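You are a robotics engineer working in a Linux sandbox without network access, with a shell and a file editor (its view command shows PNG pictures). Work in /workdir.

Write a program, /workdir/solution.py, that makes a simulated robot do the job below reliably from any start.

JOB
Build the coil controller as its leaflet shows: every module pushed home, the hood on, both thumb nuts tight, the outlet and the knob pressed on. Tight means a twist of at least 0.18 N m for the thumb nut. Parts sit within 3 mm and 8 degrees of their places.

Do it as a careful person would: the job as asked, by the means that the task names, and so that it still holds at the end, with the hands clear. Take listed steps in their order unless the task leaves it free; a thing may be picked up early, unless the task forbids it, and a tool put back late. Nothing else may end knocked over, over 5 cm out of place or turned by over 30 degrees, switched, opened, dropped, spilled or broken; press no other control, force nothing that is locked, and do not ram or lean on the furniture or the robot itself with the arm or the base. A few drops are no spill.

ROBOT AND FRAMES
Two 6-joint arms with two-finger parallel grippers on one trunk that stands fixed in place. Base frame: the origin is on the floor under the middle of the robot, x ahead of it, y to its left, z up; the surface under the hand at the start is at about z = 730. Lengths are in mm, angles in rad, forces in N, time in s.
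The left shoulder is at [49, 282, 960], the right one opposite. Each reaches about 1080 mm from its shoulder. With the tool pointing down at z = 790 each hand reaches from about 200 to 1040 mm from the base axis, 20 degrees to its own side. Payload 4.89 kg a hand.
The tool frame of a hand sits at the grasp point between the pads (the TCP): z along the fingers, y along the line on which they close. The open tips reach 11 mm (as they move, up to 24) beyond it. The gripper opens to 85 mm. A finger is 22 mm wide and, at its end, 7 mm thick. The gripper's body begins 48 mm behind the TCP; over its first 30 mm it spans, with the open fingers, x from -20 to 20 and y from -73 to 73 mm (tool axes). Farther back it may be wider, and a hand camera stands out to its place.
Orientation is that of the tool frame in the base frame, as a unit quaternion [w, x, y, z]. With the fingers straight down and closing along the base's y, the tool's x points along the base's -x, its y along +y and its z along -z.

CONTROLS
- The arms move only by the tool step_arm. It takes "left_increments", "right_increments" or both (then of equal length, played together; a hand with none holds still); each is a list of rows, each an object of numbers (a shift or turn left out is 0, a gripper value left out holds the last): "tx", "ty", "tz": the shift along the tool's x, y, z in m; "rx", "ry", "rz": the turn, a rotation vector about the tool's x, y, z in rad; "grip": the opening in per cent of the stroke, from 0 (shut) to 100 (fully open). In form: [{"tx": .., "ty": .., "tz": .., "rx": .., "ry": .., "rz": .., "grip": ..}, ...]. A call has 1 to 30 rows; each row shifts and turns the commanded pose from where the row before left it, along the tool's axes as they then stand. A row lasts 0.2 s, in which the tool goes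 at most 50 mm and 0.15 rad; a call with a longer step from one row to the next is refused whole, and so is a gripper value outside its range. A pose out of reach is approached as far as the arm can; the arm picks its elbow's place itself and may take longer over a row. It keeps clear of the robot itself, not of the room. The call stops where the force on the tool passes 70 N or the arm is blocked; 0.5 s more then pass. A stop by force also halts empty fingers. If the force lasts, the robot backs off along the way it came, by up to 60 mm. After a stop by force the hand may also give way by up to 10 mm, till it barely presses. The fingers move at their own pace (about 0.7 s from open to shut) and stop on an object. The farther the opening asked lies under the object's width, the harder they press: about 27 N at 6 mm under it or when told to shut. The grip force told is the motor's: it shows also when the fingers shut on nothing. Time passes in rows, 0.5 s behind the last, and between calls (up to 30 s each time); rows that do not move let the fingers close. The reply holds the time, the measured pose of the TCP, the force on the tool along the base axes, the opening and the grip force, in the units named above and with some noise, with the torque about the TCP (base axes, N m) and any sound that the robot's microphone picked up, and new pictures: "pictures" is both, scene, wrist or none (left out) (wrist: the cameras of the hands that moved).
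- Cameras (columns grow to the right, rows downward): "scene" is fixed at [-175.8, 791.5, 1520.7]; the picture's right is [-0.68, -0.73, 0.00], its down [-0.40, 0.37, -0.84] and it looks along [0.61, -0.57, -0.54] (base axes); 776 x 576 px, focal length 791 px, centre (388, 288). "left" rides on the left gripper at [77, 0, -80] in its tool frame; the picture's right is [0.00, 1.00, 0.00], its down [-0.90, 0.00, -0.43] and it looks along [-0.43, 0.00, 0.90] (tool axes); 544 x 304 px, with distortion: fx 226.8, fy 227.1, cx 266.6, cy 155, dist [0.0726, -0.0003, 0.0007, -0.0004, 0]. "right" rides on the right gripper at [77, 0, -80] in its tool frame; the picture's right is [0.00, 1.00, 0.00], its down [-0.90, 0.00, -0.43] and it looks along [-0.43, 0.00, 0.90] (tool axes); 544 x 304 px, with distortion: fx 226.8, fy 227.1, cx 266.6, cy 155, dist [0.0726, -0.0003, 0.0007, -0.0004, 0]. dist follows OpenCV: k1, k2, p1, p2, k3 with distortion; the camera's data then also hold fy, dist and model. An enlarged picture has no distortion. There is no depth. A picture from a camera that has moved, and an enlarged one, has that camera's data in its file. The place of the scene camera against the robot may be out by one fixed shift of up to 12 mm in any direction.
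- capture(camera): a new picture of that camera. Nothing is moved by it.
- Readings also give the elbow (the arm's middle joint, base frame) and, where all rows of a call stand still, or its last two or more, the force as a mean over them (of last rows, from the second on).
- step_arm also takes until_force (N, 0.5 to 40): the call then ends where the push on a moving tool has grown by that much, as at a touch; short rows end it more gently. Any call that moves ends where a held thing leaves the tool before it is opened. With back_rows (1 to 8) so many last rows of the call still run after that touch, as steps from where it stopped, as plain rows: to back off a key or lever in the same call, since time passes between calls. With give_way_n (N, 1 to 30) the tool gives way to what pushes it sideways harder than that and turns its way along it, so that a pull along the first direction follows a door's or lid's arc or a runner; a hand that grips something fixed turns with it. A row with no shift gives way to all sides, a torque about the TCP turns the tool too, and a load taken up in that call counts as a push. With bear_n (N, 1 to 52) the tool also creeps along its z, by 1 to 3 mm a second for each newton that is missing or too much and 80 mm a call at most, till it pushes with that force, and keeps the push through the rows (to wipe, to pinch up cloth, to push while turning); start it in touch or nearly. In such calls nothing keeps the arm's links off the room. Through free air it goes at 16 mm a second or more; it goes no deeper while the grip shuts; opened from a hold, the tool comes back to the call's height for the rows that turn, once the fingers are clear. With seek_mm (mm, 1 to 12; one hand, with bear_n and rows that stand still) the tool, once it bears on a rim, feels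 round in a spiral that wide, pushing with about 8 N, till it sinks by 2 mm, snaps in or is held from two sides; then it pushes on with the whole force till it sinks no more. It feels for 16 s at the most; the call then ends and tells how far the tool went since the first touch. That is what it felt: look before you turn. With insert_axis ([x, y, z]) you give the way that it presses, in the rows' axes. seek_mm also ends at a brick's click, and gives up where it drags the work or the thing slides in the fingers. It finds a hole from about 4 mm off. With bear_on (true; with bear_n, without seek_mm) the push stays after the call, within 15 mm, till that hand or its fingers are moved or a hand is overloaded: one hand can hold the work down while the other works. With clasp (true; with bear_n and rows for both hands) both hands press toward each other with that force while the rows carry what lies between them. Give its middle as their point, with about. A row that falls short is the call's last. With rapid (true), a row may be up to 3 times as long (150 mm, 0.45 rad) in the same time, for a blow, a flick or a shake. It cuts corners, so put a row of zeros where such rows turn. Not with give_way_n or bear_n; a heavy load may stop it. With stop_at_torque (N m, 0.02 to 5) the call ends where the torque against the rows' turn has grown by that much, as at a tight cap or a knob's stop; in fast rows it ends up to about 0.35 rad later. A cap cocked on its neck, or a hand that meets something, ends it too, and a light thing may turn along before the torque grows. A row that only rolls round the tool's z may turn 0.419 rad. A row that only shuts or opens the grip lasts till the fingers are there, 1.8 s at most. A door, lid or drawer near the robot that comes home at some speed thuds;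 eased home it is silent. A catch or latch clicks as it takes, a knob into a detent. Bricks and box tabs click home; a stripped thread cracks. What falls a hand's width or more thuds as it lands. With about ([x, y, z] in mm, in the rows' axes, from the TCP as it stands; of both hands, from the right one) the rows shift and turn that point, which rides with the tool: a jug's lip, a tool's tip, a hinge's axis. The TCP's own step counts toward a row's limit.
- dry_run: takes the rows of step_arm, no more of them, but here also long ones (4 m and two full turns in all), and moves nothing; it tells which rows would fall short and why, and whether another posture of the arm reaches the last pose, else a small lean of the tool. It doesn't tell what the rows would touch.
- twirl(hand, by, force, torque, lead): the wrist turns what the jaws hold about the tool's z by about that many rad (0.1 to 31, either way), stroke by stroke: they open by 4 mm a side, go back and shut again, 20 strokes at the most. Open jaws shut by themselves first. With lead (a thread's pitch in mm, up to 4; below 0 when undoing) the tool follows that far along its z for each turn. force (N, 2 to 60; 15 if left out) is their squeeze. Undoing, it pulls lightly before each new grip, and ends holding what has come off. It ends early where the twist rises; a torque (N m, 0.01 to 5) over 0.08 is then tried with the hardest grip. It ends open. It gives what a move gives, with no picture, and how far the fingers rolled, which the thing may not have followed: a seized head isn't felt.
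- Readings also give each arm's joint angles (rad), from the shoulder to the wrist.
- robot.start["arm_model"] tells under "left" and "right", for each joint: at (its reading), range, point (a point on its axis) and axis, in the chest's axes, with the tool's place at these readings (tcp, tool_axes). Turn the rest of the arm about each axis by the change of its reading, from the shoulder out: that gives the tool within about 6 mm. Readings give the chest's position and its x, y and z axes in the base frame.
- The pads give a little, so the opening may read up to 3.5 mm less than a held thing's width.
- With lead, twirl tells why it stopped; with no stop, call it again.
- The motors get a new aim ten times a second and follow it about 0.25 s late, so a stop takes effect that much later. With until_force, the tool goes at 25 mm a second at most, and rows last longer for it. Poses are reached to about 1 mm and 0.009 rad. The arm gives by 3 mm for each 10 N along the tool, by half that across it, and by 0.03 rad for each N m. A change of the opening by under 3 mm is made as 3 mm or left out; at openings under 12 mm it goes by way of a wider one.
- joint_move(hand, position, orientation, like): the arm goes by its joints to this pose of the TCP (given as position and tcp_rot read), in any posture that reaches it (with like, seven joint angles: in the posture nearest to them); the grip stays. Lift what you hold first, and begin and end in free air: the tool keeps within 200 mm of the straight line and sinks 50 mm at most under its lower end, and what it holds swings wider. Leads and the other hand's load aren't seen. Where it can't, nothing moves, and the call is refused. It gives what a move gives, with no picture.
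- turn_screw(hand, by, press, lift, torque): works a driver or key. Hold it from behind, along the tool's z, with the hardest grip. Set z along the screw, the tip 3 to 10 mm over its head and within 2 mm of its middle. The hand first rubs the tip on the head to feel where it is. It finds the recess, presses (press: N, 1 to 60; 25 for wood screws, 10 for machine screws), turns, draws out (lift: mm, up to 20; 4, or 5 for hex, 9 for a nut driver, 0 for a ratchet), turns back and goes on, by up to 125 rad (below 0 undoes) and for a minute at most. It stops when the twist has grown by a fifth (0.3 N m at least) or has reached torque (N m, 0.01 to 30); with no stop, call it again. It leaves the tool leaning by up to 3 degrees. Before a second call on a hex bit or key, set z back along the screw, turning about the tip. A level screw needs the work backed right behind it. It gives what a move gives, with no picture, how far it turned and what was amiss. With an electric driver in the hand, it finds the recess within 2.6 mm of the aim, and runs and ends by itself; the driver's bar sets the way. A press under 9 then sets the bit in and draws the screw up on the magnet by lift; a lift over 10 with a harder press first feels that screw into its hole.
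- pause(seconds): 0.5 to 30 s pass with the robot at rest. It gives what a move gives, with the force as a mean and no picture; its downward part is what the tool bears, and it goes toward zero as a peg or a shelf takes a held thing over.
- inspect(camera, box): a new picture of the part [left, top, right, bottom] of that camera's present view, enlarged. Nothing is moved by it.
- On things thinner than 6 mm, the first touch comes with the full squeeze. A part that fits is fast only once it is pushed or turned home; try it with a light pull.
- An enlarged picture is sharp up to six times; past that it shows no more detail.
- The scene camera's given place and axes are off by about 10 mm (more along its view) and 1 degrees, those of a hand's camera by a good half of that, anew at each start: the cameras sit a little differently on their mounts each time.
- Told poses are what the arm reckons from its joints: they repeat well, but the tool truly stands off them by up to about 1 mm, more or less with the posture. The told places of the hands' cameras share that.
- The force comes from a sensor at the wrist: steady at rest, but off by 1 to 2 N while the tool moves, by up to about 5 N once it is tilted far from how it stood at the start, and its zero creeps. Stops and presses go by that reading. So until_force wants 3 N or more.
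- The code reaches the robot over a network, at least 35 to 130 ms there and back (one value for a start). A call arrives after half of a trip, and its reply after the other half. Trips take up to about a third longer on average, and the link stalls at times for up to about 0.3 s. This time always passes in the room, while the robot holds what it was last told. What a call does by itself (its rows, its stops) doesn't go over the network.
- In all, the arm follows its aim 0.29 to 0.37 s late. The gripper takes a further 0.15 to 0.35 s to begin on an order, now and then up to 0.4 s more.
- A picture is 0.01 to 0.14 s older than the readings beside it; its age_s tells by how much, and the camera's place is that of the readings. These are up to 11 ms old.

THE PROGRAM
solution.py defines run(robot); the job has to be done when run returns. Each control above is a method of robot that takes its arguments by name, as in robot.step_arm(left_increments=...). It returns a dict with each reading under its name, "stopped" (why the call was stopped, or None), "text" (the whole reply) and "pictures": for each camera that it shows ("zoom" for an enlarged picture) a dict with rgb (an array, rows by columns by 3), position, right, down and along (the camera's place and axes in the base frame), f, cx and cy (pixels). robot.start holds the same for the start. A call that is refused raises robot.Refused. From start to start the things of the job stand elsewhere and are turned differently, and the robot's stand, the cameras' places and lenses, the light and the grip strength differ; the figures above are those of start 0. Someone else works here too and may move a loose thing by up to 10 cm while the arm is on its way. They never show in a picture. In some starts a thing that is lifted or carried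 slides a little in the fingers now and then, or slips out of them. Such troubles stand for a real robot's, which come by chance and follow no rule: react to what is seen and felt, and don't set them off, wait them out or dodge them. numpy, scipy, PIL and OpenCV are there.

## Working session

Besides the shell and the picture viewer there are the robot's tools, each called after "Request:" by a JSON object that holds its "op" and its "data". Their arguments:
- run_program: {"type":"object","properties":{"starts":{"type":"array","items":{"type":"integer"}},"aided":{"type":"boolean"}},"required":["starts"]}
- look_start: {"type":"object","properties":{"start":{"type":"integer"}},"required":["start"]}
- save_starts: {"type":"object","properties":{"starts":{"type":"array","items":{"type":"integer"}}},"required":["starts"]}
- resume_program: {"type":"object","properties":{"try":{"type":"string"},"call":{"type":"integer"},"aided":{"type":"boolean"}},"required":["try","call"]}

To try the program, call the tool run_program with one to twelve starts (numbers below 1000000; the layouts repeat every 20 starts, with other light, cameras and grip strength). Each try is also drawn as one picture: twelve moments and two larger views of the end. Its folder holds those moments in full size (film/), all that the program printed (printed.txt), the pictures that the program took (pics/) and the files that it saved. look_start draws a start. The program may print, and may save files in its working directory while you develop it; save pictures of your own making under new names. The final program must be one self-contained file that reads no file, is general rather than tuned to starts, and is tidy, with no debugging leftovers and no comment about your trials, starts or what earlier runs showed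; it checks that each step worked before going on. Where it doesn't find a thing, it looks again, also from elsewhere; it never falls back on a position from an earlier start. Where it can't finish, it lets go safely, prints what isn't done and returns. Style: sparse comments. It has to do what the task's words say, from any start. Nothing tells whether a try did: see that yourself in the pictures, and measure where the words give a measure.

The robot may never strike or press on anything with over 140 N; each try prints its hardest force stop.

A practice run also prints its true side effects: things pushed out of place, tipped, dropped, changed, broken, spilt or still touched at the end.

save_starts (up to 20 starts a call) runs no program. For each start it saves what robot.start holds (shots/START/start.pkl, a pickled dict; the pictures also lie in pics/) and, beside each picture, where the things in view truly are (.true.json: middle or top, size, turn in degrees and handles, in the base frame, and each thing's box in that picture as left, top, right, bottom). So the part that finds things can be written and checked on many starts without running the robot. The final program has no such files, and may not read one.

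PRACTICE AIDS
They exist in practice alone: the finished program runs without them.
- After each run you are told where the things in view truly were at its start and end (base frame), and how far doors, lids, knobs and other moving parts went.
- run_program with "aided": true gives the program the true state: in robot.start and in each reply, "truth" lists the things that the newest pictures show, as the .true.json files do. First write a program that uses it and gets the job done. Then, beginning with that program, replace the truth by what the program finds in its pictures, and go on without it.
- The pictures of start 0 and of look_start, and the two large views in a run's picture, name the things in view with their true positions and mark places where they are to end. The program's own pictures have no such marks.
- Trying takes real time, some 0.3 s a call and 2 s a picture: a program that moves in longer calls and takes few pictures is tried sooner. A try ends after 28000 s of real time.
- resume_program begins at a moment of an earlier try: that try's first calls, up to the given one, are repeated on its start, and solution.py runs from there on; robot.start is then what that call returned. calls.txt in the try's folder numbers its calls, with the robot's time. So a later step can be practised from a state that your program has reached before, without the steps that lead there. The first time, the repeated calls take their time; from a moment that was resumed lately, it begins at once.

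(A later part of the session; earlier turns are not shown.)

```bash
cd /workdir && cat src/d_hand.py src/c_things.py
```

```text
# ---------------------------------------------------------------- arms and hands

DOWN = np.diag((-1.0, 1.0, -1.0))
TRAVEL = TABLE + 112
OPEN = 85.0


class Failed(Exception):
    """A step did not work."""


class Lost(Failed):
    """Trying again would not help."""


def attitude(R):
    """The tool's lean from straight down, as a rotation vector, and its turn about the vertical."""
    axis = np.cross(-Z, R[:, 2])
    lean = axis * angle(-Z, R[:, 2]) / max(norm(axis), 1e-9)
    return lean, heading((rot(-lean) @ R @ DOWN)[:, 0])


def sweep(A, B, laps=0):
    """Poses from A to B, a row apart, that lean evenly and roll the short way round or by laps more."""
    (lean, roll), (lean2, roll2) = attitude(A[:3, :3]), attitude(B[:3, :3])
    by, way = wrap(roll2 - roll) + 2 * np.pi * laps, B[:3, 3] - A[:3, 3]
    n = int(max(1, np.ceil(norm(way) / 40), np.ceil(np.hypot(by, norm(lean2 - lean)) / 0.12)))
    return [pose(A[:3, 3] + t * way, rot(lean + t * (lean2 - lean)) @ rot((roll + t * by) * Z) @ DOWN)
            for t in np.arange(1, n + 1) / n]


class Arm:
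    """Tool poses from joint angles and back."""

    def __init__(self, model, chest, angles, tool):
        self.used = [k for k, (low, high) in enumerate(model['range']) if high > low]
        self.at, self.points, self.axes, self.range = (np.array(model[key])[self.used]
                                                       for key in ('at', 'point', 'axis', 'range'))
        self.chest, self.tool, self.room = chest, np.eye(4), None
        self.rest = np.array(angles)[self.used]
        self.tool = inv(self.forward(self.rest)[0]) @ tool

    def forward(self, angles):
        """The tool's pose, its Jacobian and the places of the joints."""
        T, points, axes = self.chest, [], []
        for q, point, axis in zip(angles - self.at, self.points, self.axes):
            points.append(apply(T, point))
            axes.append(T[:3, :3] @ axis)
            R = rot(q * axis)
            T = T @ pose(point - R @ point, R)
        T = T @ self.tool
        return T, np.c_[np.cross(axes, T[:3, 3] - points) / 300, axes].T, np.array(points)

    def solve(self, goal, angles):
        for _ in range(25):
            T, J, _ = self.forward(angles)
            miss = np.r_[(goal[:3, 3] - T[:3, 3]) / 300, rotvec(goal[:3, :3] @ T[:3, :3].T)]
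            if norm(miss) < 0.002:
                return angles
            step = np.linalg.solve(J.T @ J + 1e-4 * np.eye(6), J.T @ miss)
            angles = angles + step * min(1, 0.5 / norm(step))
        return None

    def allows(self, angles, margin):
        return (angles is not None and (angles > self.range[:, 0] + margin).all() and angles[2] > 4 * margin
                and (angles < self.range[:, 1] - margin).all() and np.sin(angles[4]) > 4 * margin
                and (self.room is None or self.room(self.forward(angles)[2][2:]) > 66 + 200 * margin))

    def reaches(self, goal):
        angles = self.rest.copy()
        for sign in (1, -1):
            angles[5] = self.rest[5] + sign * attitude(goal[:3, :3])[1]
            if self.forward(angles)[0][:3, 0] @ rot(attitude(goal[:3, :3])[1] * Z) @ -X > 0.99:
                break
        angles = self.solve(goal, angles)
        return angles is not None and self.allows(np.r_[angles[:5], wrap(angles[5])], 0.09)

    def follows(self, way, angles):
        for T in way:
            angles = self.solve(T, angles)
            if not self.allows(angles, 0.02):
                return False
        return True


class Hand:
    def __init__(self, cell, name, side):
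        start = cell.robot.start
        self.cell, self.name, self.side = cell, name, side
        self.mount, self.bias, self.other = MOUNT, np.zeros(3), None
        self.load, self.held, self.width = None, None, 0.0
        self.lens, self.balance = start['pictures'][name], np.ones(3, np.float32)
        self.read(start)
        chest = pose(start['chest position'], np.array(start['chest axes']).T)
        self.arm = Arm(start['arm_model'][name], chest, self.angles, self.T)
        self.home = pose((380, side * 400, TABLE + 260), DOWN)

    def read(self, reply):
        def reading(key):
            return np.array(reply[f'{self.name}_{key}'], float)
        if f'{self.name}_position' in reply:
            R = Rotation.from_quat(np.roll(reading('tcp_rot'), -1)).as_matrix()
            self.T = pose(reading('position') + self.bias, R)
            self.angles, self.gap = reading('joint angles'), float(reading('finger_gap'))

    def play(self, way, step=45.0, grip=None, still=0, **options):
        """Runs the tool through these poses, and tells whether nothing stopped it."""
        rows, A = [], self.T
        for B in way:
            d = twist(inv(A) @ B)
            n = int(max(1, np.ceil(norm(d[:3]) / step), np.ceil(norm(d[3:]) / 0.145)))
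            for k in range(n):
                d = twist(inv(between(A, B, k / n)) @ between(A, B, (k + 1) / n)) / (1000, 1000, 1000, 1, 1, 1)
                rows.append(dict(zip(('tx', 'ty', 'tz', 'rx', 'ry', 'rz'), map(float, d))))
            A = B
        rows += [{'tx': 0.0} for _ in range(still)]
        if grip is not None:
            rows[0]['grip'] = float(np.clip(grip / OPEN * 100, 0, 100))
        for k in range(0, len(rows), 30):
            if self.cell.call('step_arm', **{f'{self.name}_increments': rows[k:k + 30]}, **options)['stopped']:
                return False
        return True

    def miss(self, goal):
        d = twist(inv(self.T) @ goal)
        return max(norm(d[:3]), 70 * norm(d[3:]))

    def settle(self, goal, within=0.5):
        for _ in range(3):
            if self.miss(goal) > within:
                self.play([goal], step=10, still=2)

    def feel(self, goal, force=6.0, step=5.0):
        """Goes slowly toward the goal, and tells whether it got there without a touch."""
        return self.play([goal], step=step, until_force=force)

    def grip(self, gap):
        self.play([], grip=gap, still=3)

    def take(self, part, T, grasp):
        """Shuts on the part, which is at T."""
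        self.grip(0)
        if not grasp.least < self.gap < grasp.width + 3:
            self.let_go(grasp.opening)
            raise Failed(f'the {self.name} hand missed the {part.kind.name}')
        self.load, self.held, self.width = part, inv(self.T) @ T, self.gap

    def let_go(self, opening=None):
        self.load = None
        self.grip(opening or self.gap + 8)
        self.play([self.T @ shift(z=-45)], step=15)

    @property
    def solid(self):
        return gripper(round(self.gap))

    def points(self, which):
        """The corners or the surface of the hand and its load, in the tool's axes."""
        points = getattr(self.solid, which)
        return np.r_[points, apply(self.held, getattr(self.load.kind.shape, which))] if self.load else points

    def clearance(self, T, cloud):
        """The least distance between the room and this hand with its load."""
        room = self.cell.clearance(self.solid, T, cloud)
        return min(room, self.cell.clearance(self.load.kind.shape, T @ self.held, cloud)) if self.load else room

    def obstacles(self, beside):
        cloud = self.cell.cloud()
        return np.r_[cloud, apply(self.other.T, self.other.points('surface')[::3])] if beside else cloud

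    def raised(self, T):
        return shift(z=max(0.0, TRAVEL - apply(T, self.points('corners'))[:, 2].min())) @ T

    def route(self, goal, beside):
        cloud = self.obstacles(beside)
        A, B = self.raised(self.T), self.raised(goal)
        least = min(12.0, self.clearance(A, cloud) - 1, self.clearance(B, cloud) - 1)
        for back, out, up in ((0, 0, 0), (0, 0, 50), (90, 0, 0), (0, 110, 0), (90, 110, 60), (200, 0, 60)):
            aside = shift(-back, self.side * out, up)
            corners = [A, aside @ A, aside @ B, B]
            for laps in (0, 1, -1):
                way = [T for k in range(3) for T in sweep(corners[k], corners[k + 1], laps * (k == 1))
                       if k == 1 or back or out or up]
                if self.arm.follows(way + [goal], self.angles[self.arm.used]):
                    if all(self.clearance(T, cloud) > least for T in way):
                        return [A] + way
        raise Failed(f'the {self.name} hand finds no way')

    def travel(self, goal, grip=None, beside=False):
        """Up, across and gently down to the goal; the other hand makes room unless they are to work side by side."""
        if not beside and self.other.is_near([self.T, goal]):
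            self.other.park()
        if self.miss(goal) > 30:
            way = self.route(goal, beside)
            if not ((self.miss(way[0]) < 3 or self.play(way[:1], step=25)) and self.play(way[1:], grip=grip, still=1)):
                raise Failed(f'the {self.name} hand was stopped on its way')
            if self.miss(way[-1]) > 12:
                raise Failed(f'the {self.name} hand fell short')
        elif grip is not None and abs(grip - self.gap) > 3:
            self.grip(grip)
        if self.miss(goal) > 3 and not self.feel(goal, 10, 10):
            self.play([shift(z=20) @ self.T], step=10)
            raise Failed(f'the {self.name} hand met something')

    def is_near(self, way):
        mine = apply(self.T, ((0, 0, 0), (0, 0, -240)))
        theirs = np.concatenate([apply(T, ((0, 0, 0), (0, 0, -240))) for T in way])
        return self.side * mine[:, 1].mean() < (self.side * theirs[:, 1]).max() + 290

    def park(self):
        if self.miss(self.home) > 30:
            self.travel(self.home, beside=True)

    def shoot(self, target, width):
        """An enlarged picture around the target, so many millimetres wide."""
        q = apply(inv(self.T @ self.mount), target)
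        size = vec(*self.lens['rgb'].shape[1::-1])
        u = q[:2] / max(q[2], 1.0)
        u = u * (1 + self.lens['dist'][0] * min(u @ u, 2)) * self.lens['f'] + (self.lens['cx'], self.lens['cy'])
        half = size / 2 * np.clip(width / max(q[2], 1.0) * self.lens['f'] / size[0], 1 / 6, 1)
        u = np.clip(u, half, size - half)
        box = [int(round(v)) for v in (*(u - half), *(u + half))]
        pic = self.cell.call('inspect', camera=self.name, box=box)['pictures']['zoom']
        tool = pose(self.T[:3, 3] - self.bias, frame(pic['along'], pic['down']) @ MOUNT[:3, :3].T)
        return View(pic['rgb'], pic['f'], vec(pic['cx'], pic['cy']), tool, self, self.gap)

    def stand(self, target, distance, slant, bearing):
        """The tool's pose from which the camera looks at the target, so far from straight down and from that side."""
        out = rot(bearing * Z) @ X
        along = -np.sin(slant) * out - np.cos(slant) * Z
        return pose(target - distance * along, frame(along, np.sin(slant) * Z - np.cos(slant) * out)) @ inv(MOUNT)

    def look(self, target, width, distance, slant=0.0, bearing=None, beside=False):
        bearing = -self.side * np.pi / 2 if bearing is None else bearing
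        cloud = self.obstacles(beside)
        for more, by in itertools.product((0, 50, 110), (0, 0.5, -0.5, 1.1, -1.1, np.pi, 1.6, -1.6)):
            T = self.stand(target, distance + more, slant, bearing + by)
            if self.arm.reaches(T) and self.clearance(T, cloud) > 20:
                self.travel(T, None if self.load else OPEN, beside)
                return self.shoot(target, width)
        raise Failed(f'the {self.name} camera cannot get there')
# ---------------------------------------------------------------- the things of the job

SOCKET_TOP = 22.0
HOOD_SEAT = 8.8
HOOD_TOP = 60.0
PANEL = HOOD_SEAT + HOOD_TOP
DISPLAY, DISPLAY_AT = (51, 35), (0, 4)
PITCH, TIGHT = 1.0, 0.3
SOCKETS = ((56, -30, 14.7, 14.7), (29, -30, 19.8, 13.8), (-12, -30, 43.7, 9.4), (-54, -30, 20.6, 17.6),
           (47, 33, 25.8, 21.8), (8, 33, 31.8, 21.8), (-42, 33, 43.8, 21.8))
STUDS = ((-77, 6), (77, 6))
OUTLET_HOLE, KNOB_SHAFT = (-50, -38), (46, -40)


class Kind:
    """A loose part: its body stands on z = 0, has its full thickness from its waist up and shows its hue on a share
    of its surface; what goes into the socket lies below."""

    def __init__(self, name, shape, size, below, hue=None, is_round=False, labelled=False, share=0.45, waist=0):
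        self.name, self.shape, self.size, self.below, self.waist = name, shape, vec(*size), below, waist
        self.hue, self.is_round, self.labelled, self.share = hue, is_round, labelled, share
        self.body = shape.surface[shape.surface[:, 2] >= 0]
        self.height = self.size[2]
        self.middle = vec(0, 0, self.height / 2)

    def centre(self, T):
        return apply(T, self.middle)

    def about_middle(self, v):
        return shift(*self.middle) @ turn(v) @ shift(*-self.middle)

    @functools.lru_cache(None)
    def rests(self, fine):
        """The poses in which it can stand or lie, with its middle over the origin."""
        step = (4.0 if self.size[0] < 100 else 8.0) / fine / (norm(self.size) / 2)
        ends = circle(9 if self.is_round else step, np.pi)
        if self.size[0] > 100:
            faces = [(np.zeros(3), circle(step))]
        else:
            faces = [(np.zeros(3), ends), (np.pi * X, ends), (np.pi / 2 * X, circle(step))]
            faces += [] if self.is_round or self.size[0] > 3 * self.size[1] else [(np.pi / 2 * Y, circle(step))]
        poses = []
        for v, yaws in faces:
            T = turn(v) @ shift(*-self.middle)
            low = apply(T, self.shape.corners)[:, 2].min() if v.any() else T[2, 3]
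            poses += [pose(-low * Z, rot(a * Z)) @ T for a in yaws]
        return poses


def pins(shape, pitch, r):
    for x in (-pitch / 2, pitch / 2):
        shape.cylinder(x, 0, r, -9, 0, tag=1, rims=(True, False))
    return shape


def can(r, z, top_r, top):
    """A cylinder with a rounded upper edge."""
    return Shape(1.2).cylinder(0, 0, r, 0, z, rims=(True, False)).cylinder(0, 0, top_r, z, top, rims=(False, True))


def heat_sink():
    s = Shape(2.5).box(0, 0, 33.9, 26, 0, 5)
    for x in np.linspace(-16.27, 16.27, 9):
        s.box(x, 0, 1.35, 26, 5, 32, edges=False)
        for side in (-1, 1):
            s.line((x + side * 0.67, -13, 32), (x + side * 0.67, 13, 32))
            for y in (-13, 13):
                s.line((x + side * 0.67, y, 5), (x + side * 0.67, y, 32))
    return pins(s, 19, 2.0)


def control_card():
    s = Shape(1.5).box(0, 0, 46, 2, 0, 33).box(0, 0, 32, 2, -9, 0, tag=1).box(0, 0, 26, 12, 14, 31)
    for x in (-14, 0, 14):
        s.box(x, 0, 8, 5, 4, 10)
    return s


def chassis():
    s = Shape(2.5).box(0, 0, 185.3, 135.4, 0, HOOD_SEAT, edges=False).rect(0, 0, 140, 104, 10.4)
    top = SOCKET_TOP - 0.4
    for x, y, w, d in SOCKETS:
        s.box(x, y, w, d, 8, top, edges=False).rect(x, y, w, d, top)
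    s.ring(56, -30, 4, top).rect(29, -30, 11.8, 4.3, top).rect(-12, -30, 33.1, 3, top)
    for x, y, pitch, r in ((-54, -30, 10, 1.9), (47, 33, 13, 2.3), (8, 33, 19, 2.5), (-42, 33, 28, 2.5)):
        s.ring(x - pitch / 2, y, r, top).ring(x + pitch / 2, y, r, top)
    for x, y in STUDS:
        s.cylinder(x, y, 4.8, 8, 66, edges=False).cylinder(x, y, 2.9, 66, 80, edges=False)
    for i, j in itertools.product((-1, 1), repeat=2):
        s.box(81.1 * i, 56.1 * j, 10.2, 10.2, 8, 27.7, edges=False)
        s.box(79.1 * i, 54.1 * j, 6.3, 6.3, 27.7, 35.8, edges=False)
    return s


def chassis_close_up():
    s = chassis().rect(0, 0, 185.3, 135.4, HOOD_SEAT)
    for i, j in itertools.product((-1, 1), repeat=2):
        for x, y, w, d in SOCKETS:
            s.line((x + i * w / 2, y + j * d / 2, 11), (x + i * w / 2, y + j * d / 2, SOCKET_TOP))
        s.rect(81.1 * i, 56.1 * j, 10.2, 10.2, HOOD_SEAT).rect(79.1 * i, 54.1 * j, 6.3, 6.3, 35.8)
        for x, y in ((86.2, 51), (76, 61.2), (86.2, 61.2)):
            s.line((x * i, y * j, HOOD_SEAT), (x * i, y * j, 27.7))
    for x, y in STUDS:
        s.cylinder(x, y, 3, 67, 79.6, rims=(False, True))
    return s


def hood():
    s = Shape(3).box(0, 0, 180, 130, 0, HOOD_TOP).box(*DISPLAY_AT, *DISPLAY, HOOD_TOP, 79.3)
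    for x, y in STUDS:
        s.ring(x, y, 4.1, HOOD_TOP, tag=1)
    return s.ring(*OUTLET_HOLE, 9.15, HOOD_TOP, tag=1).cylinder(*KNOB_SHAFT, 2.8, HOOD_TOP, 73, tag=1)


def leaflet():
    s = Shape(12).box(0, 145, 420, 304, -12, 0, edges=False).rect(0, 148, 420, 297, 0).rect(151, 62, 91, 64, 0)
    for x in np.linspace(-200, 200, 5):
        s.line((x, 8, 0), (x, 258, 0))
    for y in (8, 133, 258):
        s.line((-200, y, 0), (200, y, 0))
    return s


CHASSIS = chassis()
BLOCK = Shape(5).box(0, 0, 190, 180, 0, 16)
MAT = Shape(6).box(0, 0, 210, 240, 0, 9)
LEAFLET = leaflet()
LEAFLET_LEAN = pose((0, 0, 7), rot(1.04 * X))

RELAY = Kind('relay', pins(Shape(1.5).box(0, 0, 25.7, 23.7, 0, 29.9), 13, 2.0), (26, 24, 30), 9, 'orange',
             labelled=True)
HEAT_SINK = Kind('heat sink', heat_sink(), (34, 26, 32), 9)
POWER = Kind('power module', pins(Shape().box(0, 0, 47.7, 27.7, 0, 30.9), 28, 2.1), (48, 28, 31), 9,
             labelled=True)
FUSE = Kind('fuse', can(7.35, 20.4, 6.95, 21.6).cylinder(0, 0, 3.4, -8.5, 0, tag=1, rims=(True, False)),
            (15, 15, 22), 9, 'red', True)
PROBE = Kind('probe module', Shape(1.5).box(0, 0, 19.7, 14.7, 0, 25.9).box(0, 0, 11, 3.6, -9, 0, tag=1),
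             (20, 15, 26), 9, 'yellow', labelled=True)
CARD = Kind('control card', control_card(), (46, 12, 33), 9, 'green', share=0.12, waist=14)
CAPACITOR = Kind('capacitor', pins(can(9.9, 28.5, 9.6, 29.6).ring(0, 0, 8.4, 30), 10, 1.5),
                 (20, 20, 30), 9, 'blue', True, share=0.28)
HOOD = Kind('hood', hood(), (180, 130, 80), 0, 'slate')
NUT = Kind('thumb nut', Shape(1.2).cylinder(0, 0, 12.65, 8.1, 17.9).cylinder(0, 0, 7.7, 0, 8.1)
           .ring(0, 0, 3.4, 18).ring(0, 0, 3.4, 0), (26, 26, 18), 0, 'yellow', True, waist=8)
OUTLET = Kind('outlet', Shape(1.2).cylinder(0, 0, 12.3, 0, 12.6).ring(0, 0, 9, 13).ring(0, 0, 1.9, 13)
              .cylinder(0, 0, 8.2, -9, 0, rims=(True, False)), (25, 25, 13), 9, None, True)
KNOB = Kind('knob', can(14.9, 18.3, 12.9, 19.5), (30, 30, 20), 0, None, True)

# In the leaflet's order: each part, its seat on the chassis, and how far above that it begins to engage.
PLAN = ((RELAY, (47, 33, SOCKET_TOP), 9), (HEAT_SINK, (8, 33, SOCKET_TOP), 9), (POWER, (-42, 33, SOCKET_TOP), 9),
        (FUSE, (56, -30, SOCKET_TOP), 9), (PROBE, (29, -30, SOCKET_TOP), 9), (CARD, (-12, -30, SOCKET_TOP), 9),
        (CAPACITOR, (-54, -30, SOCKET_TOP), 9), (HOOD, (0, 0, HOOD_SEAT), 73),
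        (NUT, (*STUDS[0], PANEL), 11), (NUT, (*STUDS[1], PANEL), 11),
        (OUTLET, (*OUTLET_HOLE, PANEL), 9), (KNOB, (*KNOB_SHAFT, PANEL), 13))
```

Request:
{"op": "run_program", "data": {"starts": [46,59,40,42,43,44,45,47,48,49,50,51]}}

```text
start 46: the program ran to its end; ended at 1355 s after 551 calls; force stops 0; side effects: none; picture: runs/016_start46/film.png
truly, at the start (base frame, mm): controller hood middle [765.0, -328.0, 777.0], turned -159.0 degrees; power module middle [608.0, 325.0, 757.0], turned -90.0 degrees; heat sink middle [668.0, 267.0, 757.0], turned -90.0 degrees; relay middle [564.0, 169.0, 742.0], turned -105.0 degrees; capacitor middle [668.0, 335.0, 756.0], turned -90.0 degrees; control card middle [728.0, 325.0, 758.0], turned -90.0 degrees; probe module middle [608.0, 225.0, 754.0], turned -90.0 degrees; plug-in fuse middle [568.0, 347.0, 737.0], turned 98.0 degrees; thumb nut middle [592.0, -185.0, 743.0], turned 90.0 degrees; thumb nut middle [600.0, -118.0, 739.0], turned 14.0 degrees; coil outlet middle [591.0, -279.0, 745.0], turned -90.0 degrees; heat knob middle [591.0, -327.0, 744.0], turned -90.0 degrees; hood mat middle [676.0, -257.0, 734.0], turned -90.0 degrees; module block middle [668.0, 275.0, 738.0], turned -90.0 degrees; teal t-shirt middle [701.0, -532.0, 774.0], its own corners (two of the hem, then the upper outer ends) [[693.0, -438.0, 733.0], [720.0, -542.0, 732.0], [572.0, -451.0, 742.0], [760.0, -463.0, 731.0]], the middle of its top edge [669.0, -642.0, 734.0], 12% lying open; controller chassis middle [658.0, 30.0, 770.0], turned -90.0 degrees
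truly, at the end (base frame, mm): controller hood middle [658.0, 30.0, 779.0], turned -90.0 degrees; power module middle [691.0, 72.0, 763.0], turned -90.0 degrees; heat sink middle [691.0, 22.0, 764.0], turned 90.0 degrees; relay middle [692.0, -17.0, 763.0], turned -90.0 degrees; capacitor middle [628.0, 83.0, 762.0], turned -90.0 degrees; control card middle [628.0, 41.0, 764.0], turned 91.0 degrees; probe module middle [629.0, 0.0, 761.0], turned -89.0 degrees; plug-in fuse middle [629.0, -27.0, 759.0], turned -164.0 degrees; thumb nut middle [665.0, -47.0, 808.0], turned -122.0 degrees; thumb nut middle [664.0, 107.0, 808.0], turned 174.0 degrees; coil outlet middle [619.0, 80.0, 801.0], turned 91.0 degrees; heat knob middle [618.0, -16.0, 809.0], turned 90.0 degrees; module block middle [668.0, 275.0, 738.0], turned -90.0 degrees; teal t-shirt middle [701.0, -532.0, 774.0], its own corners (two of the hem, then the upper outer ends) [[693.0, -438.0, 733.0], [720.0, -542.0, 732.0], [572.0, -451.0, 742.0], [760.0, -463.0, 731.0]], the middle of its top edge [669.0, -642.0, 734.0], 12% lying open; hood mat middle [676.0, -257.0, 734.0], turned -90.0 degrees
The coil controller is built.

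start 59: the program ran to its end; ended at 1454 s after 578 calls; force stops 0; side effects: none; picture: runs/016_start59/film.png
truly, at the start (base frame, mm): controller hood middle [671.0, -273.0, 779.0], turned 96.0 degrees; power module middle [558.0, 325.0, 757.0], turned -90.0 degrees; heat sink middle [613.0, 391.0, 743.0], turned 100.0 degrees; relay middle [725.0, 261.0, 745.0], turned 119.0 degrees; capacitor middle [618.0, 335.0, 756.0], turned -90.0 degrees; control card middle [678.0, 325.0, 758.0], turned -90.0 degrees; probe module middle [438.0, 248.0, 737.0], turned -172.0 degrees; plug-in fuse middle [618.0, 207.0, 752.0], turned -90.0 degrees; thumb nut middle [538.0, -161.0, 743.0], turned 91.0 degrees; thumb nut middle [498.0, -122.0, 739.0], turned -91.0 degrees; coil outlet middle [539.0, -255.0, 745.0], turned -89.0 degrees; heat knob middle [539.0, -303.0, 744.0], turned -89.0 degrees; module block middle [618.0, 275.0, 738.0], turned -90.0 degrees; hood mat middle [624.0, -233.0, 734.0], turned -89.0 degrees; controller chassis middle [608.0, 30.0, 770.0], turned -90.0 degrees; teal t-shirt middle [651.0, -532.0, 774.0], its own corners (two of the hem, then the upper outer ends) [[643.0, -438.0, 733.0], [670.0, -542.0, 732.0], [522.0, -451.0, 742.0], [710.0, -463.0, 731.0]], the middle of its top edge [619.0, -642.0, 734.0], 12% lying open
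truly, at the end (base frame, mm): controller hood middle [608.0, 30.0, 779.0], turned -91.0 degrees; power module middle [641.0, 72.0, 763.0], turned -91.0 degrees; heat sink middle [641.0, 22.0, 764.0], turned 90.0 degrees; relay middle [641.0, -17.0, 762.0], turned -91.0 degrees; capacitor middle [579.0, 84.0, 763.0], turned -91.0 degrees; control card middle [578.0, 42.0, 764.0], turned 90.0 degrees; probe module middle [578.0, 2.0, 761.0], turned -93.0 degrees; plug-in fuse middle [577.0, -26.0, 758.0], turned -91.0 degrees; thumb nut middle [613.0, -47.0, 808.0], turned -119.0 degrees; thumb nut middle [615.0, 107.0, 808.0], turned 38.0 degrees; heat knob middle [567.0, -15.0, 809.0], turned 90.0 degrees; module block middle [618.0, 275.0, 738.0], turned -90.0 degrees; teal t-shirt middle [651.0, -532.0, 774.0], its own corners (two of the hem, then the upper outer ends) [[643.0, -438.0, 733.0], [670.0, -542.0, 732.0], [522.0, -451.0, 742.0], [710.0, -463.0, 731.0]], the middle of its top edge [619.0, -642.0, 734.0], 12% lying open; hood mat middle [624.0, -233.0, 734.0], turned -89.0 degrees
Trying again: the heat sink is no longer where it was.
The coil controller is built.

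start 40: the program ran to its end; ended at 1499 s after 611 calls; force stops 0; side effects: none; picture: runs/016_start40/film.png
truly, at the start (base frame, mm): controller hood middle [656.0, -237.0, 779.0], turned -86.0 degrees; power module middle [558.0, 325.0, 757.0], turned -90.0 degrees; heat sink middle [618.0, 267.0, 757.0], turned -90.0 degrees; relay middle [678.0, 255.0, 756.0], turned -90.0 degrees; capacitor middle [509.0, 199.0, 740.0], turned 72.0 degrees; control card middle [648.0, 364.0, 752.0], turned -19.0 degrees; probe module middle [736.0, 121.0, 737.0], turned -79.0 degrees; plug-in fuse middle [582.0, 164.0, 737.0], turned -37.0 degrees; thumb nut middle [560.0, -111.0, 739.0], turned -68.0 degrees; thumb nut middle [530.0, -220.0, 743.0], turned 94.0 degrees; coil outlet middle [533.0, -268.0, 745.0], turned -86.0 degrees; heat knob middle [537.0, -316.0, 744.0], turned -86.0 degrees; hood mat middle [616.0, -240.0, 734.0], turned -86.0 degrees; module block middle [618.0, 275.0, 738.0], turned -90.0 degrees; controller chassis middle [608.0, 30.0, 770.0], turned -90.0 degrees; teal t-shirt middle [651.0, -532.0, 774.0], its own corners (two of the hem, then the upper outer ends) [[643.0, -438.0, 733.0], [670.0, -542.0, 732.0], [522.0, -451.0, 742.0], [710.0, -463.0, 731.0]], the middle of its top edge [619.0, -642.0, 734.0], 12% lying open
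truly, at the end (base frame, mm): controller hood middle [609.0, 29.0, 779.0], turned -90.0 degrees; power module middle [642.0, 71.0, 763.0], turned -90.0 degrees; heat sink middle [642.0, 21.0, 764.0], turned 90.0 degrees; relay middle [642.0, -18.0, 762.0], turned -90.0 degrees; capacitor middle [579.0, 84.0, 763.0], turned -90.0 degrees; control card middle [579.0, 42.0, 764.0], turned 89.0 degrees; probe module middle [579.0, 1.0, 760.0], turned -92.0 degrees; plug-in fuse middle [578.0, -26.0, 758.0], turned 168.0 degrees; thumb nut middle [615.0, 106.0, 808.0], turned 84.0 degrees; thumb nut middle [614.0, -48.0, 808.0], turned -117.0 degrees; coil outlet middle [571.0, 80.0, 801.0], turned 94.0 degrees; heat knob middle [569.0, -16.0, 809.0], turned 91.0 degrees; module block middle [619.0, 278.0, 738.0], turned -90.0 degrees; teal t-shirt middle [651.0, -532.0, 774.0], its own corners (two of the hem, then the upper outer ends) [[643.0, -438.0, 733.0], [670.0, -542.0, 732.0], [522.0, -451.0, 742.0], [710.0, -463.0, 731.0]], the middle of its top edge [619.0, -642.0, 734.0], 12% lying open; hood mat middle [616.0, -240.0, 734.0], turned -86.0 degrees
Trying again: the probe module slipped out of the right hand.
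The coil controller is built.

start 42: the program ran to its end; ended at 1423 s after 551 calls; force stops 0; side effects: none; picture: runs/016_start42/film.png
truly, at the start (base frame, mm): controller hood middle [772.0, -276.0, 777.0], turned 2.0 degrees; power module middle [677.0, 212.0, 746.0], turned -12.0 degrees; heat sink middle [668.0, 317.0, 757.0], turned -90.0 degrees; relay middle [728.0, 305.0, 756.0], turned -90.0 degrees; capacitor middle [471.0, 241.0, 740.0], turned 50.0 degrees; control card middle [728.0, 375.0, 758.0], turned -90.0 degrees; probe module middle [608.0, 275.0, 754.0], turned -90.0 degrees; plug-in fuse middle [603.0, 436.0, 737.0], turned -41.0 degrees; thumb nut middle [605.0, -126.0, 743.0], turned 89.0 degrees; thumb nut middle [605.0, -172.0, 743.0], turned 89.0 degrees; coil outlet middle [604.0, -220.0, 745.0], turned -91.0 degrees; heat knob middle [604.0, -268.0, 744.0], turned -91.0 degrees; hood mat middle [689.0, -199.0, 734.0], turned -91.0 degrees; module block middle [668.0, 325.0, 738.0], turned -90.0 degrees; teal t-shirt middle [701.0, -482.0, 774.0], its own corners (two of the hem, then the upper outer ends) [[693.0, -388.0, 733.0], [720.0, -492.0, 732.0], [572.0, -401.0, 742.0], [760.0, -413.0, 731.0]], the middle of its top edge [669.0, -592.0, 734.0], 12% lying open; controller chassis middle [658.0, 80.0, 770.0], turned -90.0 degrees
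truly, at the end (base frame, mm): controller hood middle [659.0, 80.0, 779.0], turned -90.0 degrees; power module middle [692.0, 122.0, 763.0], turned -90.0 degrees; heat sink middle [692.0, 72.0, 764.0], turned 90.0 degrees; relay middle [692.0, 33.0, 763.0], turned -90.0 degrees; control card middle [629.0, 92.0, 764.0], turned 90.0 degrees; probe module middle [629.0, 51.0, 760.0], turned -88.0 degrees; plug-in fuse middle [629.0, 24.0, 758.0], turned -155.0 degrees; thumb nut middle [665.0, 3.0, 808.0], turned -121.0 degrees; thumb nut middle [665.0, 157.0, 808.0], turned -118.0 degrees; coil outlet middle [621.0, 130.0, 801.0], turned 90.0 degrees; heat knob middle [619.0, 34.0, 809.0], turned 90.0 degrees; module block middle [668.0, 323.0, 738.0], turned -89.0 degrees; teal t-shirt middle [701.0, -482.0, 774.0], its own corners (two of the hem, then the upper outer ends) [[693.0, -388.0, 733.0], [720.0, -492.0, 732.0], [572.0, -401.0, 742.0], [760.0, -413.0, 731.0]], the middle of its top edge [669.0, -592.0, 734.0], 12% lying open
Trying again: the probe module is no longer where it was.
The coil controller is built.

start 43: the program ran to its end; ended at 2818 s after 1099 calls; force stops 0; side effects: none; picture: runs/016_start43/film.png
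truly, at the start (base frame, mm): controller hood middle [732.0, -211.0, 779.0], turned -80.0 degrees; power module middle [608.0, 375.0, 757.0], turned -90.0 degrees; heat sink middle [668.0, 317.0, 757.0], turned -90.0 degrees; relay middle [728.0, 305.0, 756.0], turned -90.0 degrees; capacitor middle [768.0, 353.0, 740.0], turned -180.0 degrees; control card middle [728.0, 375.0, 758.0], turned -90.0 degrees; probe module middle [484.0, 239.0, 737.0], turned -156.0 degrees; plug-in fuse middle [600.0, 217.0, 737.0], turned 171.0 degrees; thumb nut middle [585.0, -94.0, 743.0], turned 95.0 degrees; thumb nut middle [589.0, -140.0, 743.0], turned 95.0 degrees; coil outlet middle [593.0, -188.0, 745.0], turned -85.0 degrees; heat knob middle [597.0, -236.0, 744.0], turned -85.0 degrees; hood mat middle [676.0, -159.0, 734.0], turned -85.0 degrees; module block middle [668.0, 325.0, 738.0], turned -90.0 degrees; controller chassis middle [658.0, 80.0, 770.0], turned -90.0 degrees; teal t-shirt middle [701.0, -482.0, 774.0], its own corners (two of the hem, then the upper outer ends) [[693.0, -388.0, 733.0], [720.0, -492.0, 732.0], [572.0, -401.0, 742.0], [760.0, -413.0, 731.0]], the middle of its top edge [669.0, -592.0, 734.0], 12% lying open
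truly, at the end (base frame, mm): controller hood middle [658.0, 81.0, 779.0], turned -90.0 degrees; power module middle [691.0, 123.0, 763.0], turned -90.0 degrees; heat sink middle [691.0, 73.0, 764.0], turned 91.0 degrees; relay middle [691.0, 33.0, 762.0], turned -90.0 degrees; capacitor middle [628.0, 135.0, 763.0], turned -90.0 degrees; control card middle [628.0, 93.0, 764.0], turned 91.0 degrees; probe module middle [628.0, 52.0, 760.0], turned -91.0 degrees; plug-in fuse middle [628.0, 24.0, 758.0], turned -153.0 degrees; thumb nut middle [664.0, 158.0, 808.0], turned -147.0 degrees; thumb nut middle [664.0, 4.0, 808.0], turned -116.0 degrees; coil outlet middle [620.0, 131.0, 801.0], turned 96.0 degrees; heat knob middle [618.0, 35.0, 809.0], turned 99.0 degrees; module block middle [668.0, 325.0, 738.0], turned -90.0 degrees; teal t-shirt middle [701.0, -482.0, 774.0], its own corners (two of the hem, then the upper outer ends) [[693.0, -388.0, 733.0], [720.0, -492.0, 732.0], [572.0, -401.0, 742.0], [760.0, -413.0, 731.0]], the middle of its top edge [669.0, -592.0, 734.0], 12% lying open
Trying again: the heat sink slipped out of the left hand.
Trying again: the heat sink slipped out of the right hand.
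Trying again: the heat sink is no longer where it was.
Trying again: the heat sink is no longer where it was.
Trying again: the heat sink is no longer where it was.
Trying again: the thumb nut slipped out of the right hand.
Trying again: the thumb nut leaves no room for the other hand.
The coil controller is built.

start 44: the program ran to its end; ended at 1456 s after 593 calls; force stops 0; side effects: none; picture: runs/016_start44/film.png
truly, at the start (base frame, mm): controller hood middle [726.0, -270.0, 778.0], turned -5.0 degrees; power module middle [608.0, 375.0, 757.0], turned -90.0 degrees; heat sink middle [543.0, 230.0, 743.0], turned -88.0 degrees; relay middle [728.0, 305.0, 756.0], turned -90.0 degrees; capacitor middle [668.0, 385.0, 756.0], turned -90.0 degrees; control card middle [787.0, 261.0, 736.0], turned -89.0 degrees; probe module middle [727.0, 211.0, 737.0], turned 70.0 degrees; plug-in fuse middle [672.0, 435.0, 737.0], turned 10.0 degrees; thumb nut middle [589.0, -128.0, 743.0], turned 89.0 degrees; thumb nut middle [588.0, -174.0, 743.0], turned 89.0 degrees; coil outlet middle [587.0, -222.0, 745.0], turned -91.0 degrees; heat knob middle [586.0, -270.0, 744.0], turned -91.0 degrees; module block middle [668.0, 325.0, 738.0], turned -90.0 degrees; hood mat middle [672.0, -202.0, 734.0], turned -91.0 degrees; controller chassis middle [658.0, 80.0, 770.0], turned -90.0 degrees; controller leaflet middle [912.0, 64.0, 863.0], turned -91.0 degrees
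truly, at the end (base frame, mm): controller hood middle [659.0, 80.0, 779.0], turned -90.0 degrees; power module middle [692.0, 122.0, 763.0], turned -90.0 degrees; heat sink middle [692.0, 72.0, 764.0], turned 90.0 degrees; relay middle [692.0, 32.0, 762.0], turned -90.0 degrees; capacitor middle [629.0, 133.0, 763.0], turned -90.0 degrees; control card middle [629.0, 92.0, 764.0], turned -90.0 degrees; probe module middle [629.0, 51.0, 761.0], turned -90.0 degrees; plug-in fuse middle [629.0, 24.0, 759.0], turned -154.0 degrees; thumb nut middle [665.0, 157.0, 808.0], turned -98.0 degrees; thumb nut middle [665.0, 3.0, 808.0], turned -124.0 degrees; coil outlet middle [621.0, 130.0, 801.0], turned 89.0 degrees; heat knob middle [619.0, 34.0, 809.0], turned 89.0 degrees; module block middle [668.0, 325.0, 738.0], turned -90.0 degrees; teal t-shirt middle [701.0, -482.0, 774.0], its own corners (two of the hem, then the upper outer ends) [[693.0, -388.0, 733.0], [720.0, -492.0, 732.0], [572.0, -401.0, 742.0], [760.0, -413.0, 731.0]], the middle of its top edge [669.0, -592.0, 734.0], 12% lying open; hood mat middle [672.0, -202.0, 734.0], turned -91.0 degrees
Trying again: the heat sink is no longer where it was.
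The coil controller is built.

start 45: the program ran to its end; ended at 1588 s after 654 calls; force stops 0; side effects: none; picture: runs/016_start45/film.png
truly, at the start (base frame, mm): controller hood middle [766.0, -270.0, 779.0], turned 108.0 degrees; power module middle [609.0, 306.0, 746.0], turned -107.0 degrees; heat sink middle [718.0, 267.0, 757.0], turned -90.0 degrees; relay middle [850.0, 207.0, 742.0], turned -98.0 degrees; capacitor middle [529.0, 240.0, 740.0], turned 93.0 degrees; control card middle [778.0, 325.0, 758.0], turned -90.0 degrees; probe module middle [658.0, 225.0, 754.0], turned -90.0 degrees; plug-in fuse middle [718.0, 207.0, 752.0], turned -90.0 degrees; thumb nut middle [734.0, -117.0, 739.0], turned -138.0 degrees; thumb nut middle [642.0, -203.0, 743.0], turned 89.0 degrees; coil outlet middle [641.0, -251.0, 745.0], turned -91.0 degrees; heat knob middle [640.0, -299.0, 744.0], turned -91.0 degrees; hood mat middle [726.0, -231.0, 734.0], turned -91.0 degrees; teal t-shirt middle [751.0, -531.0, 774.0], its own corners (two of the hem, then the upper outer ends) [[743.0, -438.0, 733.0], [770.0, -542.0, 732.0], [622.0, -451.0, 742.0], [810.0, -463.0, 731.0]], the middle of its top edge [719.0, -642.0, 734.0], 12% lying open; module block middle [718.0, 275.0, 738.0], turned -90.0 degrees; controller chassis middle [708.0, 30.0, 770.0], turned -90.0 degrees
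truly, at the end (base frame, mm): controller hood middle [708.0, 31.0, 779.0], turned -90.0 degrees; power module middle [741.0, 72.0, 763.0], turned -90.0 degrees; heat sink middle [741.0, 22.0, 764.0], turned 90.0 degrees; relay middle [740.0, -16.0, 763.0], turned -90.0 degrees; capacitor middle [678.0, 85.0, 762.0], turned -90.0 degrees; control card middle [678.0, 43.0, 764.0], turned 90.0 degrees; probe module middle [678.0, 2.0, 761.0], turned -90.0 degrees; plug-in fuse middle [677.0, -25.0, 758.0], turned -76.0 degrees; thumb nut middle [714.0, 108.0, 808.0], turned 10.0 degrees; thumb nut middle [713.0, -46.0, 808.0], turned -123.0 degrees; coil outlet middle [670.0, 81.0, 801.0], turned -99.0 degrees; heat knob middle [668.0, -15.0, 809.0], turned 88.0 degrees; module block middle [718.0, 275.0, 738.0], turned -90.0 degrees; teal t-shirt middle [751.0, -531.0, 774.0], its own corners (two of the hem, then the upper outer ends) [[743.0, -438.0, 733.0], [770.0, -542.0, 732.0], [622.0, -451.0, 742.0], [810.0, -463.0, 731.0]], the middle of its top edge [719.0, -642.0, 734.0], 12% lying open
Trying again: the heat sink slipped out of the left hand.
Trying again: the capacitor slipped out of the left hand.
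The coil controller is built.

start 47: the program ran to its end; ended at 1598 s after 657 calls; force stops 0; side effects: none; picture: runs/016_start47/film.png
truly, at the start (base frame, mm): controller hood middle [675.0, -208.0, 779.0], turned -95.0 degrees; power module middle [558.0, 325.0, 757.0], turned -90.0 degrees; heat sink middle [618.0, 267.0, 757.0], turned -90.0 degrees; relay middle [731.0, 316.0, 742.0], turned -2.0 degrees; capacitor middle [700.0, 160.0, 740.0], turned 151.0 degrees; control card middle [678.0, 325.0, 758.0], turned -90.0 degrees; probe module middle [471.0, 230.0, 737.0], turned 9.0 degrees; plug-in fuse middle [721.0, 212.0, 737.0], turned -54.0 degrees; thumb nut middle [533.0, -153.0, 743.0], turned 90.0 degrees; thumb nut middle [533.0, -199.0, 743.0], turned 90.0 degrees; coil outlet middle [561.0, -111.0, 741.0], turned 6.0 degrees; heat knob middle [533.0, -295.0, 744.0], turned -90.0 degrees; module block middle [618.0, 275.0, 738.0], turned -90.0 degrees; hood mat middle [618.0, -225.0, 734.0], turned -90.0 degrees; controller leaflet middle [870.0, 131.0, 863.0], turned -91.0 degrees; teal t-shirt middle [651.0, -532.0, 774.0], its own corners (two of the hem, then the upper outer ends) [[643.0, -438.0, 733.0], [670.0, -542.0, 732.0], [522.0, -451.0, 742.0], [710.0, -463.0, 731.0]], the middle of its top edge [619.0, -642.0, 734.0], 12% lying open
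truly, at the end (base frame, mm): controller hood middle [608.0, 31.0, 779.0], turned -90.0 degrees; power module middle [641.0, 72.0, 763.0], turned -90.0 degrees; heat sink middle [641.0, 23.0, 764.0], turned 90.0 degrees; relay middle [641.0, -16.0, 762.0], turned -90.0 degrees; capacitor middle [578.0, 85.0, 762.0], turned 90.0 degrees; control card middle [578.0, 43.0, 764.0], turned 90.0 degrees; plug-in fuse middle [578.0, -25.0, 758.0], turned -177.0 degrees; thumb nut middle [614.0, 108.0, 808.0], turned -121.0 degrees; thumb nut middle [614.0, -46.0, 808.0], turned -114.0 degrees; coil outlet middle [570.0, 81.0, 801.0], turned -172.0 degrees; heat knob middle [568.0, -15.0, 809.0], turned 90.0 degrees; module block middle [611.0, 274.0, 738.0], turned -93.0 degrees; teal t-shirt middle [651.0, -532.0, 774.0], its own corners (two of the hem, then the upper outer ends) [[643.0, -438.0, 733.0], [670.0, -542.0, 732.0], [522.0, -451.0, 742.0], [710.0, -463.0, 731.0]], the middle of its top edge [619.0, -642.0, 734.0], 12% lying open; hood mat middle [618.0, -225.0, 734.0], turned -90.0 degrees
Trying again: the control card is no longer where it was.
Trying again: the capacitor is no longer where it was.
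The coil controller is built.

start 48: the program ran to its end; ended at 1404 s after 565 calls; force stops 0; side effects: none; picture: runs/016_start48/film.png
truly, at the start (base frame, mm): controller hood middle [736.0, -235.0, 776.0], turned 25.0 degrees; power module middle [608.0, 425.0, 757.0], turned -90.0 degrees; heat sink middle [764.0, 260.0, 743.0], turned 87.0 degrees; relay middle [728.0, 355.0, 756.0], turned -90.0 degrees; capacitor middle [782.0, 412.0, 740.0], turned 63.0 degrees; control card middle [728.0, 425.0, 758.0], turned -90.0 degrees; probe module middle [608.0, 325.0, 754.0], turned -90.0 degrees; plug-in fuse middle [562.0, 296.0, 737.0], turned -73.0 degrees; thumb nut middle [547.0, -36.0, 739.0], turned 152.0 degrees; thumb nut middle [590.0, -106.0, 743.0], turned 90.0 degrees; coil outlet middle [590.0, -154.0, 745.0], turned -90.0 degrees; heat knob middle [589.0, -202.0, 744.0], turned -90.0 degrees; module block middle [668.0, 375.0, 738.0], turned -90.0 degrees; controller chassis middle [658.0, 130.0, 770.0], turned -90.0 degrees; hood mat middle [675.0, -132.0, 734.0], turned -90.0 degrees; controller leaflet middle [917.0, 218.0, 863.0], turned -90.0 degrees
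truly, at the end (base frame, mm): controller hood middle [658.0, 131.0, 779.0], turned -90.0 degrees; power module middle [691.0, 172.0, 763.0], turned -90.0 degrees; heat sink middle [691.0, 123.0, 764.0], turned 90.0 degrees; relay middle [691.0, 83.0, 762.0], turned -90.0 degrees; capacitor middle [628.0, 185.0, 763.0], turned -90.0 degrees; control card middle [628.0, 143.0, 764.0], turned 89.0 degrees; probe module middle [628.0, 102.0, 761.0], turned -90.0 degrees; plug-in fuse middle [628.0, 75.0, 758.0], turned 155.0 degrees; thumb nut middle [664.0, 208.0, 808.0], turned -146.0 degrees; thumb nut middle [664.0, 54.0, 808.0], turned -124.0 degrees; coil outlet middle [620.0, 182.0, 801.0], turned 89.0 degrees; heat knob middle [617.0, 86.0, 809.0], turned 90.0 degrees; module block middle [668.0, 375.0, 738.0], turned -90.0 degrees; teal t-shirt middle [701.0, -432.0, 774.0], its own corners (two of the hem, then the upper outer ends) [[693.0, -338.0, 733.0], [720.0, -442.0, 732.0], [572.0, -351.0, 742.0], [760.0, -363.0, 731.0]], the middle of its top edge [669.0, -542.0, 734.0], 12% lying open
The coil controller is built.

start 49: the program ran to its end; ended at 1405 s after 551 calls; force stops 0; side effects: none; picture: runs/016_start49/film.png
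truly, at the start (base frame, mm): controller hood middle [784.0, -268.0, 777.0], turned 160.0 degrees; power module middle [608.0, 375.0, 757.0], turned -90.0 degrees; heat sink middle [668.0, 317.0, 757.0], turned -90.0 degrees; relay middle [780.0, 291.0, 742.0], turned 107.0 degrees; capacitor middle [844.0, 376.0, 740.0], turned -132.0 degrees; control card middle [674.0, 426.0, 744.0], turned -180.0 degrees; probe module middle [509.0, 200.0, 737.0], turned -2.0 degrees; plug-in fuse middle [668.0, 257.0, 752.0], turned -90.0 degrees; thumb nut middle [591.0, -133.0, 743.0], turned 91.0 degrees; thumb nut middle [592.0, -179.0, 743.0], turned 91.0 degrees; coil outlet middle [593.0, -227.0, 745.0], turned -89.0 degrees; heat knob middle [594.0, -275.0, 744.0], turned -89.0 degrees; module block middle [668.0, 325.0, 738.0], turned -90.0 degrees; hood mat middle [678.0, -203.0, 734.0], turned -89.0 degrees; teal t-shirt middle [701.0, -482.0, 774.0], its own corners (two of the hem, then the upper outer ends) [[693.0, -388.0, 733.0], [720.0, -492.0, 732.0], [572.0, -401.0, 742.0], [760.0, -413.0, 731.0]], the middle of its top edge [669.0, -592.0, 734.0], 12% lying open; controller chassis middle [658.0, 80.0, 770.0], turned -90.0 degrees
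truly, at the end (base frame, mm): controller hood middle [659.0, 81.0, 779.0], turned -90.0 degrees; power module middle [691.0, 122.0, 763.0], turned -90.0 degrees; heat sink middle [691.0, 72.0, 764.0], turned 90.0 degrees; relay middle [691.0, 34.0, 763.0], turned -90.0 degrees; capacitor middle [628.0, 134.0, 763.0], turned -90.0 degrees; control card middle [628.0, 93.0, 764.0], turned 90.0 degrees; plug-in fuse middle [628.0, 24.0, 758.0], turned -90.0 degrees; thumb nut middle [664.0, 3.0, 808.0], turned -119.0 degrees; thumb nut middle [664.0, 157.0, 808.0], turned -117.0 degrees; coil outlet middle [621.0, 131.0, 801.0], turned 92.0 degrees; heat knob middle [619.0, 35.0, 809.0], turned 92.0 degrees; module block middle [668.0, 325.0, 738.0], turned -90.0 degrees; teal t-shirt middle [701.0, -482.0, 774.0], its own corners (two of the hem, then the upper outer ends) [[693.0, -388.0, 733.0], [720.0, -492.0, 732.0], [572.0, -401.0, 742.0], [760.0, -413.0, 731.0]], the middle of its top edge [669.0, -592.0, 734.0], 12% lying open; hood mat middle [678.0, -203.0, 734.0], turned -89.0 degrees
Trying again: the capacitor is no longer where it was.
The coil controller is built.

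start 50: the program ran to its end; ended at 1355 s after 566 calls; force stops 0; side effects: none; picture: runs/016_start50/film.png
truly, at the start (base frame, mm): controller hood middle [669.0, -125.0, 779.0], turned -90.0 degrees; power module middle [558.0, 425.0, 757.0], turned -90.0 degrees; heat sink middle [585.0, 246.0, 743.0], turned 175.0 degrees; relay middle [678.0, 355.0, 756.0], turned -90.0 degrees; capacitor middle [760.0, 425.0, 740.0], turned 7.0 degrees; control card middle [678.0, 425.0, 758.0], turned -90.0 degrees; probe module middle [721.0, 256.0, 737.0], turned 53.0 degrees; plug-in fuse middle [515.0, 326.0, 737.0], turned -132.0 degrees; thumb nut middle [544.0, -53.0, 743.0], turned 90.0 degrees; thumb nut middle [544.0, -99.0, 743.0], turned 90.0 degrees; coil outlet middle [544.0, -147.0, 745.0], turned -90.0 degrees; heat knob middle [544.0, -195.0, 744.0], turned -90.0 degrees; hood mat middle [629.0, -125.0, 734.0], turned -90.0 degrees; module block middle [618.0, 375.0, 738.0], turned -90.0 degrees; controller chassis middle [608.0, 130.0, 770.0], turned -90.0 degrees; teal t-shirt middle [651.0, -432.0, 774.0], its own corners (two of the hem, then the upper outer ends) [[643.0, -338.0, 733.0], [670.0, -442.0, 732.0], [522.0, -351.0, 742.0], [710.0, -363.0, 731.0]], the middle of its top edge [619.0, -542.0, 734.0], 12% lying open
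truly, at the end (base frame, mm): controller hood middle [609.0, 131.0, 779.0], turned -90.0 degrees; power module middle [641.0, 172.0, 763.0], turned -90.0 degrees; heat sink middle [641.0, 122.0, 764.0], turned -90.0 degrees; relay middle [641.0, 83.0, 762.0], turned -90.0 degrees; capacitor middle [578.0, 184.0, 763.0], turned -90.0 degrees; control card middle [578.0, 142.0, 764.0], turned 90.0 degrees; probe module middle [578.0, 101.0, 761.0], turned -90.0 degrees; plug-in fuse middle [578.0, 74.0, 758.0], turned 159.0 degrees; thumb nut middle [614.0, 207.0, 808.0], turned -109.0 degrees; thumb nut middle [614.0, 53.0, 808.0], turned -121.0 degrees; coil outlet middle [571.0, 181.0, 801.0], turned 91.0 degrees; heat knob middle [569.0, 85.0, 809.0], turned 91.0 degrees; teal t-shirt middle [651.0, -432.0, 774.0], its own corners (two of the hem, then the upper outer ends) [[643.0, -338.0, 733.0], [670.0, -442.0, 732.0], [522.0, -351.0, 742.0], [710.0, -363.0, 731.0]], the middle of its top edge [619.0, -542.0, 734.0], 12% lying open; module block middle [620.0, 375.0, 738.0], turned -89.0 degrees; controller chassis middle [608.0, 130.0, 770.0], turned -90.0 degrees
The coil controller is built.

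start 51: the program ran to its end; ended at 1447 s after 595 calls; force stops 0; side effects: none; picture: runs/016_start51/film.png
truly, at the start (base frame, mm): controller hood middle [663.0, -248.0, 779.0], turned -89.0 degrees; power module middle [558.0, 325.0, 757.0], turned -90.0 degrees; heat sink middle [618.0, 267.0, 757.0], turned -90.0 degrees; relay middle [759.0, 295.0, 742.0], turned -20.0 degrees; capacitor middle [726.0, 182.0, 740.0], turned -5.0 degrees; control card middle [678.0, 325.0, 758.0], turned -90.0 degrees; probe module middle [558.0, 225.0, 754.0], turned -90.0 degrees; plug-in fuse middle [514.0, 221.0, 737.0], turned -159.0 degrees; thumb nut middle [536.0, -180.0, 743.0], turned 91.0 degrees; thumb nut middle [537.0, -226.0, 743.0], turned 91.0 degrees; coil outlet middle [539.0, -274.0, 745.0], turned -89.0 degrees; heat knob middle [540.0, -322.0, 744.0], turned -89.0 degrees; module block middle [618.0, 275.0, 738.0], turned -90.0 degrees; hood mat middle [623.0, -249.0, 734.0], turned -89.0 degrees; controller leaflet middle [870.0, 15.0, 863.0], turned -90.0 degrees; controller chassis middle [608.0, 30.0, 770.0], turned -90.0 degrees
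truly, at the end (base frame, mm): controller hood middle [609.0, 30.0, 779.0], turned -90.0 degrees; power module middle [642.0, 71.0, 763.0], turned -90.0 degrees; heat sink middle [642.0, 21.0, 764.0], turned 90.0 degrees; relay middle [642.0, -18.0, 763.0], turned -90.0 degrees; capacitor middle [579.0, 83.0, 763.0], turned -90.0 degrees; control card middle [579.0, 41.0, 764.0], turned 90.0 degrees; probe module middle [579.0, 0.0, 760.0], turned -88.0 degrees; thumb nut middle [616.0, -48.0, 808.0], turned -91.0 degrees; heat knob middle [569.0, -17.0, 809.0], turned 93.0 degrees; module block middle [618.0, 275.0, 738.0], turned -90.0 degrees; teal t-shirt middle [651.0, -532.0, 774.0], its own corners (two of the hem, then the upper outer ends) [[643.0, -438.0, 733.0], [670.0, -542.0, 732.0], [522.0, -451.0, 742.0], [710.0, -463.0, 731.0]], the middle of its top edge [619.0, -642.0, 734.0], 12% lying open; hood mat middle [623.0, -250.0, 734.0], turned -88.0 degrees
Trying again: the power module slipped out of the left hand.
Trying again: the capacitor slipped out of the left hand.
The coil controller is built.
```

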